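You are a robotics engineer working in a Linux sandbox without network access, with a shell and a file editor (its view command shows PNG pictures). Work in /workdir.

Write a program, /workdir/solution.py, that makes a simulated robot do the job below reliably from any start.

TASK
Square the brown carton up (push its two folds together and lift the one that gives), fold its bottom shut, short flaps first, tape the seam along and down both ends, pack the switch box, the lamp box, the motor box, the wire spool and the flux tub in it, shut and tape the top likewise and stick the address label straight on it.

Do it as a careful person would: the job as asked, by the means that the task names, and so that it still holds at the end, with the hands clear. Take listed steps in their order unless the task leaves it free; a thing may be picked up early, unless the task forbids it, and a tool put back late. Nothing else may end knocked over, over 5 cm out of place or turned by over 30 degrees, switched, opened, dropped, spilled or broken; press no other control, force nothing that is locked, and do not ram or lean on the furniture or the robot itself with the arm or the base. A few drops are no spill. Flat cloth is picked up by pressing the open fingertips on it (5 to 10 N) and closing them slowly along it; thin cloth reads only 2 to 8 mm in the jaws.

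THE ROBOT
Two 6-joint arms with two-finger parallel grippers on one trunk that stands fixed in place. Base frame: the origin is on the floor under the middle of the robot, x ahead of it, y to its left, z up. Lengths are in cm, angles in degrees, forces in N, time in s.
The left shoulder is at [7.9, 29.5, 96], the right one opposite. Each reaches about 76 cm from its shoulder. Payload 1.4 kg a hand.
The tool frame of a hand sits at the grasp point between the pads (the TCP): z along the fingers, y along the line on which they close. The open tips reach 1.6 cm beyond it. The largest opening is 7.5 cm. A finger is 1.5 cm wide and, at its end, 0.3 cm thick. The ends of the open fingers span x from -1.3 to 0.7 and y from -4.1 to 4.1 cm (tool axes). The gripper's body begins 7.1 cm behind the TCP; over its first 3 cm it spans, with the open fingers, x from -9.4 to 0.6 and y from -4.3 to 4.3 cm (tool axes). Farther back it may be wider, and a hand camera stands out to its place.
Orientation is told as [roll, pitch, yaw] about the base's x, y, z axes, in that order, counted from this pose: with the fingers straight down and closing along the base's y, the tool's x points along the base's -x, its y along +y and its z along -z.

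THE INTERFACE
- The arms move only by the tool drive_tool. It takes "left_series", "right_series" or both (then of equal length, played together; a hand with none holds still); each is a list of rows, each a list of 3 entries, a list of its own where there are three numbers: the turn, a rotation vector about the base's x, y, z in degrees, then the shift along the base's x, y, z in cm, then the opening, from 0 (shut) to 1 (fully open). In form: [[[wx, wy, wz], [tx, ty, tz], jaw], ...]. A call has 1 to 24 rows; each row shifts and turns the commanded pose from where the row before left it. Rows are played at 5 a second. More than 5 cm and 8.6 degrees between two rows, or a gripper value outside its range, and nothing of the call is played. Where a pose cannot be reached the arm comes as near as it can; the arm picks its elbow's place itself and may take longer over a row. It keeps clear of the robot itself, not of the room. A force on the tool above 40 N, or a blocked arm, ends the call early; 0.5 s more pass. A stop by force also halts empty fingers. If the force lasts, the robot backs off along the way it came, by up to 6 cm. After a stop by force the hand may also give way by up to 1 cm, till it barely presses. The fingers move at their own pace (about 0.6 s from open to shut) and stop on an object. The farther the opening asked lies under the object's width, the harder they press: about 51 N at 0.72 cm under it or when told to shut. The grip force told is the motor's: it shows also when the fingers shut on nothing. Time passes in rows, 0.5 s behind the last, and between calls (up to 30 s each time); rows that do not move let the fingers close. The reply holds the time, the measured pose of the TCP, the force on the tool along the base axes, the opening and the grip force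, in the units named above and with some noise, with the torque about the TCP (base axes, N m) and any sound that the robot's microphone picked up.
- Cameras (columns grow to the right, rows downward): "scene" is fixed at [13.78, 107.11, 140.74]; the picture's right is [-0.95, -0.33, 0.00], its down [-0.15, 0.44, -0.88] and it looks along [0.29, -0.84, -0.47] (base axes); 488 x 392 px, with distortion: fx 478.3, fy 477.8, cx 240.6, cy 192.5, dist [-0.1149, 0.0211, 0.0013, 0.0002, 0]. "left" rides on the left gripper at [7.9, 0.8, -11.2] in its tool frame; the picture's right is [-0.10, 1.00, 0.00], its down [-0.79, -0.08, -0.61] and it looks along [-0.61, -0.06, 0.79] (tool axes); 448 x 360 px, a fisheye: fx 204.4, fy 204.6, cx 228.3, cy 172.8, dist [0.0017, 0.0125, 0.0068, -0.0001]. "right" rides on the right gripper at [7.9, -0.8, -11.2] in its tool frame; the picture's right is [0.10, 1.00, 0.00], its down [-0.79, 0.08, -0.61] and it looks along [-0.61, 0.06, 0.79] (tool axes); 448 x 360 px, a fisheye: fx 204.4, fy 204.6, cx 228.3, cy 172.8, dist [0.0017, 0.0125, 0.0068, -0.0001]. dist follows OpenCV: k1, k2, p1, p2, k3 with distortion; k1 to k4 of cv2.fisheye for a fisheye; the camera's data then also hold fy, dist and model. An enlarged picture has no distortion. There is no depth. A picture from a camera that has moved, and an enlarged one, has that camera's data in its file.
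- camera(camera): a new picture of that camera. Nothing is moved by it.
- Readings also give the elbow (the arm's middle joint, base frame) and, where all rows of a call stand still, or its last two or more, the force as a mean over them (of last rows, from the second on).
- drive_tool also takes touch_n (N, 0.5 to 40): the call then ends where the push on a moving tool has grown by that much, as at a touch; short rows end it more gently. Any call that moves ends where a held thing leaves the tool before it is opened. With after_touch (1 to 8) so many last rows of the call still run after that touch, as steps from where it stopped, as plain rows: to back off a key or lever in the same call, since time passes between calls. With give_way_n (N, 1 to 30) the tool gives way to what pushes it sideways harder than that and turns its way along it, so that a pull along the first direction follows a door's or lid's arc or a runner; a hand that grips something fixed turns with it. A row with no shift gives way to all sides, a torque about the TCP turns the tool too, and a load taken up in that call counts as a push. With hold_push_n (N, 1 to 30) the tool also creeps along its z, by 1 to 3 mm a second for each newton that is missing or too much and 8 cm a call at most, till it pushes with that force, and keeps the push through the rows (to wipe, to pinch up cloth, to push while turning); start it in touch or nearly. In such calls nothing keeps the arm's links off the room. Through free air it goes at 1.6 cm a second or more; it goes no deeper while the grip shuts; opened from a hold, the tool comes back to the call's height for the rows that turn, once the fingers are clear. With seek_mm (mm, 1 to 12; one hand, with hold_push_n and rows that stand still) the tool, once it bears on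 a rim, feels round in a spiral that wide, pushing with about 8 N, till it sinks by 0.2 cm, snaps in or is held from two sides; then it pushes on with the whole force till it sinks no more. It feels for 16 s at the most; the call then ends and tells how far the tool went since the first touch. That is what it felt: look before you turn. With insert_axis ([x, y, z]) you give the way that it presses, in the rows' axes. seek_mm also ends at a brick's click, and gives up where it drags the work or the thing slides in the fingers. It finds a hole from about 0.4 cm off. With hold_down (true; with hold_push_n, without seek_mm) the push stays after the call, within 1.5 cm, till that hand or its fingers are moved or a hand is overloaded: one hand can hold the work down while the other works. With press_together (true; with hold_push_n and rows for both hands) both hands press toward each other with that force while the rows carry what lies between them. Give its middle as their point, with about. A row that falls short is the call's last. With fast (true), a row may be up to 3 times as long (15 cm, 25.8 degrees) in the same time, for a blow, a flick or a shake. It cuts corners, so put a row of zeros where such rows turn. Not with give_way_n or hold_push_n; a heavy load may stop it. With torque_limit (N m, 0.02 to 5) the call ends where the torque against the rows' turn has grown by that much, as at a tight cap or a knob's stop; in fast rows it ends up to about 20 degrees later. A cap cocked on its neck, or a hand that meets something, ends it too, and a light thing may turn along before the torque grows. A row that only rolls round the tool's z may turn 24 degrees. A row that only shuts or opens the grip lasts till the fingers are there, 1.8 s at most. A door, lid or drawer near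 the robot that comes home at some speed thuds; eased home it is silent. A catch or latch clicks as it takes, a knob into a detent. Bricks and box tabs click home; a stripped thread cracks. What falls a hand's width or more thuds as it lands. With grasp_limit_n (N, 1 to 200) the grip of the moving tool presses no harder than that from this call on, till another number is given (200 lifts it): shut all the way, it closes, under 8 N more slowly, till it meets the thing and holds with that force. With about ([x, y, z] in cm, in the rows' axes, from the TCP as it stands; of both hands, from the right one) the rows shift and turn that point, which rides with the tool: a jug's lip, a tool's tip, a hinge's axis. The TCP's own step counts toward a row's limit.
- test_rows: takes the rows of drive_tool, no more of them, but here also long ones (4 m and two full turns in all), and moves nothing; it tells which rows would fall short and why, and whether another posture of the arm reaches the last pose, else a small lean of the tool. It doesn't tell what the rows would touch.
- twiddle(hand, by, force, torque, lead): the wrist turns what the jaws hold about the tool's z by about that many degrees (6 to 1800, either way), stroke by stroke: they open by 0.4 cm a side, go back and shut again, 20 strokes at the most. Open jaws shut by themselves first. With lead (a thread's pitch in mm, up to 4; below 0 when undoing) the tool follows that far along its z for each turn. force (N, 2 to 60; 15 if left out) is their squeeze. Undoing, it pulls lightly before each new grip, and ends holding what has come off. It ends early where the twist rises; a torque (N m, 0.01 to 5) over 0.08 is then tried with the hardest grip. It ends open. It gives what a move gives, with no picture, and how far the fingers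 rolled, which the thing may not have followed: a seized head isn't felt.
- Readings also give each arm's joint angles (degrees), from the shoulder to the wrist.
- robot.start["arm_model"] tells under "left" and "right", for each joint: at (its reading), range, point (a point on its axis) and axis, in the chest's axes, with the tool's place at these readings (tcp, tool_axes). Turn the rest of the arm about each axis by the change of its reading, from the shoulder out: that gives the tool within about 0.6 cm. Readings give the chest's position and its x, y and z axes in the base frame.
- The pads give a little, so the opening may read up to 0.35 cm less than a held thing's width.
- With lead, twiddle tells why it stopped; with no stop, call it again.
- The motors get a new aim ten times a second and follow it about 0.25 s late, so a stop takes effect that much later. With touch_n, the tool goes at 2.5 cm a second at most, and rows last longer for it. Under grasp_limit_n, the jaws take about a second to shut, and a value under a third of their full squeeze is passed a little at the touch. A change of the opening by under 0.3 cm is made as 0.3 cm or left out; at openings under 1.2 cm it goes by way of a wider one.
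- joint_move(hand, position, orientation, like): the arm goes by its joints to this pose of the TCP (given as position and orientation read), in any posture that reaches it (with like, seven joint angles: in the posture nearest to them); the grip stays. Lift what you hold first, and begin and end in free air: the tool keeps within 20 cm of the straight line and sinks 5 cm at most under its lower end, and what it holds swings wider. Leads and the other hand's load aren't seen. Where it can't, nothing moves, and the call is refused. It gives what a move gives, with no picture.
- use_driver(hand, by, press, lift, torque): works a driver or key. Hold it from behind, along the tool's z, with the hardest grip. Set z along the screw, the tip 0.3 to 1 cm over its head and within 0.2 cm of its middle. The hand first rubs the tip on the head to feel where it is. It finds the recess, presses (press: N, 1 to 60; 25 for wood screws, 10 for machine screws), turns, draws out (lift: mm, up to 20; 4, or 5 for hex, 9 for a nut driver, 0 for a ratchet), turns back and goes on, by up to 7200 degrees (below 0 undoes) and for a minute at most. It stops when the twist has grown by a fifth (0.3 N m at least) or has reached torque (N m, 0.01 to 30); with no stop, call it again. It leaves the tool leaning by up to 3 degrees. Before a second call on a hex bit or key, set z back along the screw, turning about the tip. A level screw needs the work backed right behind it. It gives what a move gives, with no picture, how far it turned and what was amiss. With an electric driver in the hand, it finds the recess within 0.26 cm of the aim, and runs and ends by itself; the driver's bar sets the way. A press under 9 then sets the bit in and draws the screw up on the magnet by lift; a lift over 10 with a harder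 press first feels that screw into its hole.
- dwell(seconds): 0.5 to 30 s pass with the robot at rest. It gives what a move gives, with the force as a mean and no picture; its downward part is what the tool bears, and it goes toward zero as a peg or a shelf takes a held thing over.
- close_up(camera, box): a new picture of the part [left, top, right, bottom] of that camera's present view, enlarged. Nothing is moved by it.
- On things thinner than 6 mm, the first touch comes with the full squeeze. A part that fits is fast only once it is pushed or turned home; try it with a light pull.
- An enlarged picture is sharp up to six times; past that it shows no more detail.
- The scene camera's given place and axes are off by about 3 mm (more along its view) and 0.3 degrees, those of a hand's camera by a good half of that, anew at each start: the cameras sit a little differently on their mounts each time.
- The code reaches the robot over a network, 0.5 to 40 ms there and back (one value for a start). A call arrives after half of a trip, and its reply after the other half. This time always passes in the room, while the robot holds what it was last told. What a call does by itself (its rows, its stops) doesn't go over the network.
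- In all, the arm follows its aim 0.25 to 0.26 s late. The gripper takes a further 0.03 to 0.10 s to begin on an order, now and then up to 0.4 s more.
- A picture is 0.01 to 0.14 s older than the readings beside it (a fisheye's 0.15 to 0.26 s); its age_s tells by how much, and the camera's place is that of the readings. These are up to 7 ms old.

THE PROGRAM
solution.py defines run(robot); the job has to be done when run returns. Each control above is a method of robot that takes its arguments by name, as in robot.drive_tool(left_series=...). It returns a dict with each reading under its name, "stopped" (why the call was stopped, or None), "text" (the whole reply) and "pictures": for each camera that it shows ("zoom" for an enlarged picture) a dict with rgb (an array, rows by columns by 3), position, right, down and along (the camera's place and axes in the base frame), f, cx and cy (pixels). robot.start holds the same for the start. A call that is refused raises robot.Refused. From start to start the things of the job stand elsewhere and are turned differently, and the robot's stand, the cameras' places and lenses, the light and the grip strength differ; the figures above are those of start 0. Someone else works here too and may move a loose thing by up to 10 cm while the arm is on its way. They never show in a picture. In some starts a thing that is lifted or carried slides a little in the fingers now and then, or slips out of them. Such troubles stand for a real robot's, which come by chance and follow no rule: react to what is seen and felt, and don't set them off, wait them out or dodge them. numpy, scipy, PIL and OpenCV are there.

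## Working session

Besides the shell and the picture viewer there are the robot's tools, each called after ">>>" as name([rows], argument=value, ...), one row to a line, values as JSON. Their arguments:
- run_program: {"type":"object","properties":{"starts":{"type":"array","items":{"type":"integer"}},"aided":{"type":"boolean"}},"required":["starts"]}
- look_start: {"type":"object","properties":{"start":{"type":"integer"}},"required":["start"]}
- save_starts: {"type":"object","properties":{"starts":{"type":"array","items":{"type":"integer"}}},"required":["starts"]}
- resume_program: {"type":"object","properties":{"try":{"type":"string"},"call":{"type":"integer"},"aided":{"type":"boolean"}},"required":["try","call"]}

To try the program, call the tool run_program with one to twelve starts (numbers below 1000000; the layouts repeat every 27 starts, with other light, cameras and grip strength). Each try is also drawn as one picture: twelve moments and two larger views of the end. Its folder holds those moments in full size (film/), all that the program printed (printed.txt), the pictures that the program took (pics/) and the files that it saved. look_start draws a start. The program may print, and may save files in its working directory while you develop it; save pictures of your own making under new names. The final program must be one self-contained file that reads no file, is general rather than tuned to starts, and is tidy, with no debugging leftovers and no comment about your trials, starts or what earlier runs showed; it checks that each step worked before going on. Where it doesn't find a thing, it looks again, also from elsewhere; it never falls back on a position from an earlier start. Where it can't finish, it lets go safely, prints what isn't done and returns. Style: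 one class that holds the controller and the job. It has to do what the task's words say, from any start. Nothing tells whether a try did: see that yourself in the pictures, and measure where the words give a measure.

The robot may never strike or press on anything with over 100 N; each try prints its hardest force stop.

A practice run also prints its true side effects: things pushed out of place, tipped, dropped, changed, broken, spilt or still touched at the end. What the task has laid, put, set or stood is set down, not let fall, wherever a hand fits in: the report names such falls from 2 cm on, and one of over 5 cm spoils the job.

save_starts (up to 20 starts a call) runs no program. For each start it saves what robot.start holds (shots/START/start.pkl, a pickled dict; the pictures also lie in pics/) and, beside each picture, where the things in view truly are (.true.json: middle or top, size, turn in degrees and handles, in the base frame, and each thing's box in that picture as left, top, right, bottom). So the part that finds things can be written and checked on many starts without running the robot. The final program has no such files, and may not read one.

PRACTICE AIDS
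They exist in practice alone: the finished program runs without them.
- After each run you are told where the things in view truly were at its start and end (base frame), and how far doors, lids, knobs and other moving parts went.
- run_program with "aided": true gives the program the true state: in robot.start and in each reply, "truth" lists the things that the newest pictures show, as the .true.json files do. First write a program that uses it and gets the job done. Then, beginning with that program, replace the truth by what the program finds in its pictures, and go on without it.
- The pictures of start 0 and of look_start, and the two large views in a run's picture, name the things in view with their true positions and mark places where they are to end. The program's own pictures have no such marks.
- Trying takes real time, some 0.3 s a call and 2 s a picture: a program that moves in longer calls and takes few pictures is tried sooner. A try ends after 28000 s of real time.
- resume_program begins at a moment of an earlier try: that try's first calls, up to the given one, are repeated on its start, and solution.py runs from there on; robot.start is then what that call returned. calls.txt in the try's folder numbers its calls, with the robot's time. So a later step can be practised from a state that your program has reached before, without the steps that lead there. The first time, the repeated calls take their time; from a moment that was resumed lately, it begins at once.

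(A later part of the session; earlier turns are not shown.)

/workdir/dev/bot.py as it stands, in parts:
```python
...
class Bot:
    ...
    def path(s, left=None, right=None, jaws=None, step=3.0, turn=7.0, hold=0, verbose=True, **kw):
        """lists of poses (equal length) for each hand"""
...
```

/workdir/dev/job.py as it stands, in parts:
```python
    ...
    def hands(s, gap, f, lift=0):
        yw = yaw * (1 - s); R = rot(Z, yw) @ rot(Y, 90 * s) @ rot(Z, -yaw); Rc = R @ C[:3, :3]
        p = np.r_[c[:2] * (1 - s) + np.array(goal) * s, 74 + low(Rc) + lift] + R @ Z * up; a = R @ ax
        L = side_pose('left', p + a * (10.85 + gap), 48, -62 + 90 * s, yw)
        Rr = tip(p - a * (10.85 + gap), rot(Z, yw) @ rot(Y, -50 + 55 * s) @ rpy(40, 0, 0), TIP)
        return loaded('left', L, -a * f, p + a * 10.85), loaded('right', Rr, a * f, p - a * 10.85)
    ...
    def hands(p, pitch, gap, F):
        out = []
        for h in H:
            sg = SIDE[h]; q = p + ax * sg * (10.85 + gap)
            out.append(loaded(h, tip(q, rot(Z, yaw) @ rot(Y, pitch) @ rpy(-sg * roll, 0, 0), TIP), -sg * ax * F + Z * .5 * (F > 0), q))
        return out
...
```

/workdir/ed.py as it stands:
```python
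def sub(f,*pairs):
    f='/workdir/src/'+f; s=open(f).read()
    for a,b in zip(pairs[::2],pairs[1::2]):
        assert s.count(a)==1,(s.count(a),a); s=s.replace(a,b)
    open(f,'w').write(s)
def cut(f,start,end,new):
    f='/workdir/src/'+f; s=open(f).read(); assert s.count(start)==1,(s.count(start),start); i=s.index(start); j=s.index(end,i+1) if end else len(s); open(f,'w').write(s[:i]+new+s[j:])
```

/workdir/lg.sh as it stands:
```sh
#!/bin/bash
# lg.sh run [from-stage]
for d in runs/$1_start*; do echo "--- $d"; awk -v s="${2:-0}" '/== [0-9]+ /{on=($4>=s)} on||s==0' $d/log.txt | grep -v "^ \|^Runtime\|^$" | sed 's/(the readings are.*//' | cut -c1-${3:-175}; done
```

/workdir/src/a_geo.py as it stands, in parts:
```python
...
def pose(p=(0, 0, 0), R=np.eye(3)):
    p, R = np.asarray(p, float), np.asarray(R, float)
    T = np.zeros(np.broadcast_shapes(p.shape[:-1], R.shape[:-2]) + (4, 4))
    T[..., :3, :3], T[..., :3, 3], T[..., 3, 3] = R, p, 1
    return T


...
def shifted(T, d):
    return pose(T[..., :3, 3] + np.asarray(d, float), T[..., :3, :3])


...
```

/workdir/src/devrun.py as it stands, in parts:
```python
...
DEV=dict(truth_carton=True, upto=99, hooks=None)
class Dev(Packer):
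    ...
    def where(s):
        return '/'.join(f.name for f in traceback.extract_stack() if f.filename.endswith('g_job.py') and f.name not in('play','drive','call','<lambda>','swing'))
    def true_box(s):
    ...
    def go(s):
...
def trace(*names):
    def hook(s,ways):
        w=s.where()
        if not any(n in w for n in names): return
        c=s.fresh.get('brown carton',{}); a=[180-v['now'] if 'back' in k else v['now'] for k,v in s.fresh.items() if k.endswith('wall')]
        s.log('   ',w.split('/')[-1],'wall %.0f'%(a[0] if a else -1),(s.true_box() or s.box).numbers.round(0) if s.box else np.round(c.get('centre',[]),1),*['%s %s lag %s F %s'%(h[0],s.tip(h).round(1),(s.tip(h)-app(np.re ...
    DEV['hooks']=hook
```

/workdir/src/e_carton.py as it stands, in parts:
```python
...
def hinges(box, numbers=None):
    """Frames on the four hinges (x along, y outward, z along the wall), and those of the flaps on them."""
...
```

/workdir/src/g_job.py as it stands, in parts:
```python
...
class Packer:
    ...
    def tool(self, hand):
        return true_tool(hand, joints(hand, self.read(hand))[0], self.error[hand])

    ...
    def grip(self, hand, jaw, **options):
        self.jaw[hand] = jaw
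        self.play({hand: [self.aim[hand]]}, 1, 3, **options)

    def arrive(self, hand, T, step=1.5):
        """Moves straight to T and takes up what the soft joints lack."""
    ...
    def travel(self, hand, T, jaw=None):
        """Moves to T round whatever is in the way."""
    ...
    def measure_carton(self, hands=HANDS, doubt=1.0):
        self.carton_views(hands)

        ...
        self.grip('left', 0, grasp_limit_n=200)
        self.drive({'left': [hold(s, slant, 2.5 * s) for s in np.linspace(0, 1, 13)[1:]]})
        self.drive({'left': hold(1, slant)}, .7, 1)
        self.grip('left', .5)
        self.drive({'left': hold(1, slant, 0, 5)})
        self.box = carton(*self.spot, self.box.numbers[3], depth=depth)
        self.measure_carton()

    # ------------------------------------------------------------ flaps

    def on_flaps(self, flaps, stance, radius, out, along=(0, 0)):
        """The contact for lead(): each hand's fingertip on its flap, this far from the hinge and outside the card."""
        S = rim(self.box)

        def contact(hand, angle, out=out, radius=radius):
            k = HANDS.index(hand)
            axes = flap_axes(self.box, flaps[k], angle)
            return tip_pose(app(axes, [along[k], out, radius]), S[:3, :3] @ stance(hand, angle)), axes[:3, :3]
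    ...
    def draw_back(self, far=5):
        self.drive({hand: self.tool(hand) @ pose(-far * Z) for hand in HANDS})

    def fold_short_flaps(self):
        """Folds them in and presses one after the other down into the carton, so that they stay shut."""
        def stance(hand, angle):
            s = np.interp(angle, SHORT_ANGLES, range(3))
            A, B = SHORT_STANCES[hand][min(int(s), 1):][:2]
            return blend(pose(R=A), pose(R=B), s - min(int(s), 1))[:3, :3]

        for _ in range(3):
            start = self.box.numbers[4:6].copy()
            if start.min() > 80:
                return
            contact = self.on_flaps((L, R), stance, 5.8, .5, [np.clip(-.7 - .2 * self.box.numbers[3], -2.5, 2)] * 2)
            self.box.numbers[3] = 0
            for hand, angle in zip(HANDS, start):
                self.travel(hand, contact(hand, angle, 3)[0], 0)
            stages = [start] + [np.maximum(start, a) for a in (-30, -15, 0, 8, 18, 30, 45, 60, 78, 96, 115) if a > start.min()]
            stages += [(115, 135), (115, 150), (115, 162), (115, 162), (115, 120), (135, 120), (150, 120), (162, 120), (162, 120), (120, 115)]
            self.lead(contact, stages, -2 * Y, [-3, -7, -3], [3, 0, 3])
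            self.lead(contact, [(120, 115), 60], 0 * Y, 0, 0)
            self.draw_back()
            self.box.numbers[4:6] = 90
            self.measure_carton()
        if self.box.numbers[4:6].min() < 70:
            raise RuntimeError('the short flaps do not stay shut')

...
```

```bash
cd /workdir; python - <<'E'
from ed import *
sub('g_job.py',"""    # ------------------------------------------------------------ flaps
""","""    def true_up(self):
        \"\"\"Takes both long flaps and shears the carton just past square; if it is askew, it collapses between the hands.\"\"\"
        for _ in range(4):
            skew, axes = self.box.numbers[3], rim(self.box)[:3, :3]
            if -5.5 < skew < .5:
                return
            flaps = hinges(self.box)[1]
            holds = {hand: pose(app(flaps[k], [along, 0, FLAP - 1.6]), axes @ zy(X - Z, Y)) for hand, k, along in (('left', F, 0), ('right', N, -4.5))}
            for hand in HANDS:
                self.travel(hand, holds[hand] @ pose(-5 * Z), .4)
            for hand in HANDS:
                self.arrive(hand, holds[hand])
                self.grip(hand, 0, grasp_limit_n=30)
            holds = {hand: shifted(self.tool(hand), -SIDE[hand] * 7.67 * np.radians(skew + 4) * axes[:, 0]) for hand in HANDS}
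            for hand in HANDS * 2:
                self.arrive(hand, holds[hand], .5)
            for hand in HANDS:
                self.grip(hand, .4)
            self.draw_back()
            self.box.numbers[3] = -3
            self.measure_carton()
        raise RuntimeError('the carton does not stay square')

    # ------------------------------------------------------------ flaps
""",", [np.clip(-.7 - .2 * self.box.numbers[3], -2.5, 2)] * 2)\n            self.box.numbers[3] = 0\n",")\n",
"""            if start.min() > 80:
                return
""","""            if start.min() > 80:
                return
            if self.box.depth == OPEN_DEPTH and start.max() < 45:
                self.true_up()
""")
E
cat > solution.py <<'E'
import sys; sys.path.insert(0,'/workdir/src')
from devrun import *
def run(robot):
    trace('fold_short'); DEV['upto']=5
    Dev(robot).go()
E
```

```text
(no output)
```

>>> resume_program(try="079_start1", call=124, aided=true)

```text
start 1: the program ran to its end; ended at 356 s after 82 calls; force stops 0; side effects: none; picture: runs/086_start1/film.png
truly, at the start (base frame, cm): brown carton middle [52.3, 15.6, 74.2], turned -91.0 degrees; switch box middle [48.6, 40.3, 75.6], turned -82.0 degrees; brown carton inside top [47.3, 15.6, 81.8], turned -91.0 degrees; lamp box middle [56.7, 44.7, 75.7], turned 7.0 degrees; motor box middle [56.8, 37.1, 76.1], turned 2.0 degrees; wire spool middle [40.8, 43.7, 75.8], turned 95.0 degrees; flux tub middle [41.6, 35.7, 76.3], turned -85.0 degrees; address label middle [60.3, -36.1, 81.5], turned -87.0 degrees; brown carton back bottom flap middle [42.8, 0.7, 75.1], turned to 0.0 degrees (shut 90.0, open 0.0); brown carton front bottom flap middle [42.9, 15.7, 74.2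], turned to 0.0 degrees (shut 90.0, open 0.0); brown carton left bottom flap middle [43.3, 18.7, 74.8], turned to 0.0 degrees (shut 90.0, open 0.0); brown carton back wall middle [52.1, 0.6, 75.1], turned to 178.0 degrees (shut 90.0, open 0.0); brown carton left wall middle [52.3, 18.6, 74.8], turned to 2.0 degrees (shut 90.0, open 0.0); order tray middle [49.1, 40.3, 74.6], turned -85.0 degrees; blue tape gun middle [51.7, -18.1, 76.9], turned 11.0 degrees; brown carton back top flap middle [61.5, 0.5, 75.1], turned to 0.0 degrees (shut 90.0, open 0.0)
truly, at the end (base frame, cm): brown carton middle [42.8, -8.8, 87.1], turned -33.0 degrees; switch box middle [48.6, 40.3, 75.6], turned -82.0 degrees; brown carton inside top [47.0, -2.4, 92.1], turned -33.0 degrees; lamp box middle [56.7, 44.7, 75.7], turned 7.0 degrees; motor box middle [56.8, 37.1, 76.1], turned 2.0 degrees; wire spool middle [40.8, 43.7, 75.8], turned 95.0 degrees; flux tub middle [41.6, 35.7, 76.3], turned -85.0 degrees; address label middle [60.3, -36.1, 81.5], turned -87.0 degrees; brown carton left bottom flap middle [37.7, 3.7, 96.1], turned to 0.0 degrees (shut 90.0, open 0.0); brown carton front bottom flap middle [42.8, -8.8, 96.5], turned to 0.0 degrees (shut 90.0, open 0.0); brown carton back bottom flap middle [50.5, 4.6, 96.5], turned to -1.2 degrees (shut 90.0, open 0.0); brown carton left wall middle [37.7, 3.7, 87.1], turned to 93.5 degrees (shut 90.0, open 0.0); brown carton right bottom flap middle [55.5, -8.0, 96.1], turned to 0.0 degrees (shut 90.0, open 0.0); brown carton back wall middle [50.4, 4.5, 87.1], turned to 86.5 degrees (shut 90.0, open 0.0); brown carton right wall middle [55.6, -8.0, 87.1], turned to 93.5 degrees (shut 90.0, open 0.0); brown carton left top flap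 middle [37.7, 3.7, 78.2], turned to 0.0 degrees (shut 90.0, open 0.0)
truly, parts that move: brown carton back bottom flap turns from 90 (shut) to 0 (open) degrees: 0 at the start, -1.4 to 0.4 on the way, -1.2 at the end; brown carton front bottom flap turns from 90 (shut) to 0 (open) degrees: 0 at the start, -0.3 to 0.6 on the way, 0 at the end; brown carton left bottom flap turns from 90 (shut) to 0 (open) degrees: 0 at the start, 0 to 0 on the way, 0 at the end; brown carton back wall turns from 90 (shut) to 0 (open) degrees: 178 at the start, 82.8 to 178 on the way, 86.5 at the end; brown carton left wall turns from 90 (shut) to 0 (open) degrees: 2 at the start, 2 to 97.2 on the way, 93.5 at the end; brown carton back top flap turns from 90 (shut) to 0 (open) degrees: 0 at the start, 0 to 0 on the way, 0 at the end; brown carton right bottom flap turns from 90 (shut) to 0 (open) degrees: 0 at the start, 0 to 0 on the way, 0 at the end; brown carton right wall turns from 90 (shut) to 0 (open) degrees: 82 at the start, 82 to 97.2 on the way, 93.5 at the end
FAILED 4 RuntimeError('the carton does not stay square')
```

```bash
cd /workdir; ./lg.sh 086 0 190 | sed 's/lag \[[^]]*\]//g' | head -42
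```

```text
--- runs/086_start1
#0 t246 resume (np.float64(0.17864763012390728), '/workdir/runs/079_start1/state_04.pkl')
#0 t246 == 4 folding the short flaps of the bottom real 0 cpu 0
#3 t253     arrive wall 82 [ 43.   1. -35.   8.   0.   0.   1.  -1.] l [49.1  5.7 97.5]  F [-1.  2. -0.]
#7 t258     arrive wall 84 [ 43.   0. -35.   6.   0.   0.   1.   0.] r [42.2 -8.2 97.2]  F [1. 4. 2.]
#10 t262     arrive wall 90 [ 42.   1. -35.   0.   0.   0.   0.   0.] l [48.1  6.3 97.4]  F [ 4. -1.  1.]
#12 t264     arrive wall 96 [ 43.   0. -35.  -6.   0.   0.   0.   0.] r [43.6 -9.3 97.5]  F [-1.  3.  1.]
#13 t265     arrive wall 96 [ 43.   0. -35.  -6.   0.   0.   0.   0.] l [47.9  6.4 97.4]  F [-3.  1. -2.]
#14 t266     arrive wall 96 [ 43.   0. -34.  -6.   0.   0.   0.   0.] r [43.6 -9.3 97.5]  F [0. 1. 0.]
#17 t270     draw_back wall 89 [ 44.  -0. -35.   1.   0.   0.   0.  -1.] l [ 45.2   8.2 101. ]  F [ 1. -1. -1.] r [ 40.7  -7.4 101. ]  F [-2. -5. -2.]
#21 t275   carton true [ 43.8  -0.1 -34.6   1.1   0.    0.    0.1  -1.2] tilt 0 dz 0.0  off [-1.1  0.7 -0.4 -4.1  0.   0.   0.5 -0.2]
#24 t280     arrive wall 89 [ 44.  -0. -35.   1.   0.   0.   0.  -1.] l [49.3  5.5 97.4]  F [-6.  4. -2.]
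#26 t284     arrive wall 91 [ 44.  -0. -35.  -1.   0.   0.   0.   0.] r [44.  -9.6 97.3]  F [-4. -2. -2.]
#29 t288     arrive wall 93 [ 44.  -0. -35.  -3.   0.   0.  -0.   0.] l [49.1  5.7 97.5]  F [-1.  0. -0.]
#31 t290     arrive wall 96 [ 44.  -0. -34.  -6.   0.   0.  -0.   0.] r [ 44.6 -10.   97.4]  F [-1.  1.  0.]
#32 t290     arrive wall 96 [ 44.  -0. -34.  -6.   0.   0.  -0.   0.] l [48.9  5.8 97.5]  F [-2.  1. -1.]
#33 t291     arrive wall 96 [ 44.  -0. -34.  -6.   0.   0.  -0.   0.] r [ 44.6 -10.   97.4]  F [-2.  1.  0.]
#36 t295     draw_back wall 89 [ 45.  -1. -34.   1.   0.   0.  -0.  -1.] l [ 46.1   7.8 101. ]  F [ 4. -3.  2.] r [ 41.8  -8.2 100.5]  F [-3. -3. -2.]
#40 t300   carton true [ 44.8  -0.9 -34.    1.1   0.    0.   -0.1  -1.1] tilt 0 dz 0.0  off [-1.   0.8 -0.5 -4.1  0.   0.   0.2 -0.1]
#43 t306     arrive wall 89 [ 45.  -1. -34.   1.   0.   0.  -0.  -1.] l [50.2  4.8 97.3]  F [-3.  1. -0.]
#46 t311     arrive wall 90 [ 45.  -1. -34.  -0.   0.   0.  -0.   0.] r [ 45.1 -10.4  97.7]  F [0. 1. 1.]
#50 t316     arrive wall 93 [ 45.  -1. -34.  -3.   0.   0.  -0.   0.] l [50.2  4.8 97.5]  F [ 7. -2.  2.]
#52 t317     arrive wall 96 [ 45.  -1. -34.  -6.   0.   0.  -0.   0.] r [ 45.8 -10.7  97. ]  F [ 0.  2. -0.]
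#53 t318     arrive wall 96 [ 45.  -1. -34.  -6.   0.   0.  -0.   0.] l [50.   4.9 97.4]  F [-4.  1. -1.]
#54 t319     arrive wall 96 [ 45.  -1. -34.  -6.   0.   0.  -0.   0.] r [ 45.8 -10.7  97. ]  F [-1.  1.  0.]
#57 t323     draw_back wall 89 [ 46.  -2. -33.   1.   0.   0.  -0.  -1.] l [ 47.3   6.9 101.1]  F [ 3. -2.  2.] r [ 42.9  -8.9 100.1]  F [ 0.  0. -1.]
#61 t328   carton true [ 45.9  -1.6 -33.4   1.1   0.    0.   -0.2  -1.1] tilt 0 dz 0.0  off [-1.1  0.7 -0.7 -4.1  0.   0.   0.1  0. ]
#64 t334     arrive wall 89 [ 46.  -2. -33.   1.   0.   0.  -0.  -1.] l [51.3  4.1 97.4]  F [ 1.  0. -0.]
#66 t338     arrive wall 90 [ 46.  -2. -33.   0.   0.   0.  -0.   0.] r [ 46.2 -11.   97.7]  F [-1.  0.  1.]
#70 t343     arrive wall 94 [ 46.  -2. -33.  -4.   0.   0.   0.   0.] l [51.1  4.2 97.6]  F [ 2. -2.  2.]
#72 t345     arrive wall 96 [ 46.  -2. -33.  -6.   0.   0.   0.   0.] r [ 46.9 -11.4  97.1]  F [-2.  0.  0.]
#74 t346     arrive wall 97 [ 46.  -2. -33.  -7.   0.   0.   0.   0.] l [50.8  4.2 97.6]  F [-3.  0. -2.]
#75 t347     arrive wall 97 [ 46.  -2. -33.  -7.   0.   0.   0.   0.] r [ 47.1 -11.5  97.1]  F [-4. -4. -0.]
#78 t351     draw_back wall 94 [ 47.  -2. -33.  -3.   0.   0.   0.  -1.] l [ 48.    6.1 101.1]  F [ 5. -4.  2.] r [ 44.2  -9.6 100. ]  F [4. 3. 1.]
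#82 t356   carton true [ 46.6  -2.2 -33.2  -3.4   0.    0.    0.   -1.2] tilt 0 dz 0.0  off [-0.8  0.5 -0.2  0.4  0.   0.  -0.2  0.1]
#82 t356 FAILED folding the short flaps of the bottom Traceback (most recent call last):
```

```bash
cd /workdir; wc -l src/*.py; cat solution.py; cat src/devrun.py
```

```text
  238 src/a_geo.py
  156 src/b_cam.py
  120 src/c_fit.py
  115 src/d_things.py
  103 src/devrun.py
   40 src/e_carton.py
   83 src/f_plan.py
  783 src/g_job.py
   29 src/lib.py
 1667 total
import sys; sys.path.insert(0,'/workdir/src')
from devrun import *
def run(robot):
    trace('fold_short'); DEV['upto']=5
    Dev(robot).go()
import sys; sys.path.insert(0,'/workdir/src')
from lib import *
import lib, traceback
DEV=dict(truth_carton=True, upto=99, hooks=None)
class Dev(Packer):
    def __init__(s,robot):
        Packer.__init__(s,robot); s.n=0; s.truth={}; s.fresh={}; s.views=[]; s.stage=0; s.cpu=time.process_time(); s.t0=time.time()
        s.startno=int(re.findall(r'start(\d+)',os.getcwd())[-1]); s.logf=open('log.txt','w'); s.quiet=False
        s.note_truth(robot.start)
        if s.now['time_s']>0:
            fs=sorted(glob.glob('/workdir/runs/*_start%d/state_*.pkl'%s.startno),key=os.path.getmtime)[::-1]; best=None
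            for f in fs:
                d=pickle.load(open(f,'rb')); c=abs(d['t']-s.now['time_s'])+sum(norm((d['at'][h]-s.read(h))[:3,3]) for h in HANDS)
                if best is None or c<best[0]-1e-6: best=(c,f,d)
            s.log('resume',best[:2]); s.__dict__.update(best[2]['state'])
            if s.stage==1: s.share_out_bench(); s.log('  spots',s.flat_spot,s.spot,place_of(s.gun_spot))
    def log(s,*a): print('#%d t%.0f'%(s.n,s.now['time_s']),*a,file=s.logf,flush=True)
    def note_truth(s,r):
        if r.get('truth'): s.fresh={t['name']:t for t in r['truth']}; s.truth.update(s.fresh)
    def call(s,control,**kw):
        r=Packer.call(s,control,**kw); s.n+=1; s.note_truth(r)
        extra=[l[:150] for l in r['text'].split('\n') if 'heard' in l.lower() or 'out of reach' in l]
        if r['stopped'] or extra: s.log('  !',sys._getframe(1).f_code.co_name,s.where(),r['stopped'],*extra)
        return r
    def where(s):
        return '/'.join(f.name for f in traceback.extract_stack() if f.filename.endswith('g_job.py') and f.name not in('play','drive','call','<lambda>','swing'))
    def true_box(s):
        t={k.replace('brown carton','').strip():v for k,v in s.fresh.items() if k.startswith('brown carton')}
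        w=[180-v['now'] if 'back' in k else v['now'] for k,v in t.items() if k.endswith('wall')]; th=np.radians(w[0] if w else getattr(s,'shear',90)); s.shear=np.degrees(th)
        v=np.array([np.cos(th),-np.sin(th),0])*7.5; mid={'front':-v+Y*.17,'back':v-Y*.17,'left':-X*10.67,'right':X*10.67}; A=[];B=[]
        for k,p in t.items():
            w=k.split()
            if k=='': A.append(mid['front']); B.append(p['centre'])
            elif k.endswith('wall'): A.append(mid[w[0]]); B.append(p['centre'])
            elif k.endswith('flap'): A.append(mid[w[0]]+Z*(5.6 if w[0] in('front','back') else 5.2)*(1 if w[1]=='top' else -1)); B.append(p['pivot'])
        if len(A)<3: return None
        A=np.array(A);B=np.array(B);Rr=Rotation.align_vectors(B-B.mean(0),A-A.mean(0))[0].as_matrix(); C=pose(B.mean(0)-Rr@A.mean(0),Rr)
        S0=rim(s.box) if s.box else flat(0,0,-90)@turn(0,90); lying=abs(C[2,2])<.7; want=S0[:3,2] if s.box and s.box.lying==lying else Z if not lying else -S0[:3,1]
        e=np.sign(C[:3,2]@want); x=C[:3,0]*np.sign(C[:3,0]@S0[:3,0]); z=e*C[:3,2]; S=pose(C[:3,3]+5.6*z,np.column_stack([x,np.cross(z,x),z])); fl=[0]*4; sk=0
        for k,m in mid.items():
            l=app(inv(S)@C,m); i=(L if l[0]<0 else R) if k in('left','right') else (N if l[1]<0 else F); fl[i]=s.truth.get('brown carton %s %s flap'%(k,'top' if e>0 else 'bottom'),{}).get('now',0)
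            if i==F: sk=np.degrees(np.arctan2(l[0],l[1]))
        b=carton(*S[:2,3],yaw_of(S),sk,fl,s.box.depth if s.box else OPEN_DEPTH,lying); b.tilt=norm(rvec(inv(rim(b))@S)); b.dz=S[2,3]-rim(b)[2,3]; return b
    def see(s,hand):
        v=Packer.see(s,hand)
        if s.stage:
            w=SimpleNamespace(**v.__dict__); w.rgb=np.clip(v.rgb/1.3,0,255).astype(np.uint8)
            s.views.append(dict(view=w,where=s.where(),stage=s.stage,n=s.n,truth=dict(s.fresh),box=pickle.loads(pickle.dumps(s.box)),true_box=s.true_box() if s.box else None,tool={h:s.tool(h) for h in HANDS},grasp=s.grasp,places=dict(s.places),width={h:s.width(h) for h in HANDS}))
        return v
    def measure_carton(s,*a,**k):
        exp=s.box.numbers.copy(); r=Packer.measure_carton(s,*a,**k); b=s.true_box()
        if b is None: s.log('  carton',exp.round(1),'->',s.box.numbers.round(1)); return r
        s.log('  carton true',b.numbers.round(1),'tilt %.0f dz %.1f'%(b.tilt,b.dz),'lying' if b.lying else '','off',(s.box.numbers-b.numbers).round(1))
        if DEV['truth_carton']: s.box=b
        return r
    def find(s,name,hand):
        n=s.n; T=Packer.find(s,name,hand)
        try: E=inv(true_pose(s.truth,name))@T; e='off %s %.1f'%(E[:3,3].round(1),wrap(yaw_of(E),180))
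        except KeyError: e=''
        s.log('  found',name,place_of(T).round(1),e,'%.2f'%DEBUG[-1][1]); return T
    def still_there(s,name,hand):
        k=len(DEBUG); r=Packer.still_there(s,name,hand)
        if not r: s.log('  NOT still there',name,DEBUG[k:k+1])
        return r
    def travel(s,hand,T,jaw=None):
        t=time.process_time()
        try: return Packer.travel(s,hand,T,jaw)
        except RuntimeError:
            q,m=s.reach(hand,T); s.log('  travel failed',hand,T[:3,3],q.round(),'margin %.0f'%m,'gaps',clearance(hand,np.array([s.posture(hand),q]),s.balls(hand),s.room(),s.arm(OTHER[hand]))); raise
        finally:
            if time.process_time()-t>3: s.log('  slow travel',s.where(),'%.0fs'%(time.process_time()-t))
    def drive(s,ways,*a,**k):
        for h,w in ways.items():
            q,m=s.reach(h,np.reshape(w,(-1,4,4)))
            if m.min()<0: s.log('  beyond reach',h,s.where(),'%.0f'%m.min(),q[m.argmin()].round())
        r=Packer.drive(s,ways,*a,**k)
        if DEV['hooks']: DEV['hooks'](s,ways)
        return r
    def roll(s,S,way):
        r=Packer.roll(s,S,way); b=s.true_box(); g=s.fresh.get('blue tape gun')
        s.log('  roll',way[-1][:3],r.round(1),'box',(b.numbers-s.box.numbers)[:3].round(1) if b else '','gun off',(S[:3,:3].T@(g['centre']-(s.tool('right')@inv(s.grasp))[:3,3])).round(1) if g else ''); return r
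    def dump(s):
        keep={k:v for k,v in s.__dict__.items() if k not in('robot','now','views','logf','n','cpu','t0','startno')}
        pickle.dump(dict(state=keep,t=s.now['time_s'],at={h:s.read(h) for h in HANDS}),open('state_%02d.pkl'%s.stage,'wb'))
        pickle.dump(s.views,open('views.pkl','wb'))
    def go(s):
        steps=s.steps(); text=''
        try:
            while s.stage<min(len(steps),DEV['upto']):
                text,step=steps[s.stage]; s.log('==',s.stage,text,'real %.0f cpu %.0f'%(time.time()-s.t0,time.process_time()-s.cpu)); step(); s.stage+=1
                if s.stage==1: s.log('  spots',s.flat_spot,s.spot,place_of(s.gun_spot),'edge',s.edge)
                s.dump()
            s.log('== done','real %.0f cpu %.0f'%(time.time()-s.t0,time.process_time()-s.cpu)); print('done')
        except Exception as e:
            s.log('FAILED',text,traceback.format_exc()[-700:]); print('FAILED',s.stage,repr(e)[:100]); pickle.dump(s.views,open('views.pkl','wb'))

def trace(*names):
    def hook(s,ways):
        w=s.where()
        if not any(n in w for n in names): return
        c=s.fresh.get('brown carton',{}); a=[180-v['now'] if 'back' in k else v['now'] for k,v in s.fresh.items() if k.endswith('wall')]
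        s.log('   ',w.split('/')[-1],'wall %.0f'%(a[0] if a else -1),(s.true_box() or s.box).numbers.round(0) if s.box else np.round(c.get('centre',[]),1),*['%s %s lag %s F %s'%(h[0],s.tip(h).round(1),(s.tip(h)-app(np.reshape(ways[h],(-1,4,4))[-1],TIP)).round(1),np.round(s.now[h+'_contact_force'])) for h in ways])
    DEV['hooks']=hook
```

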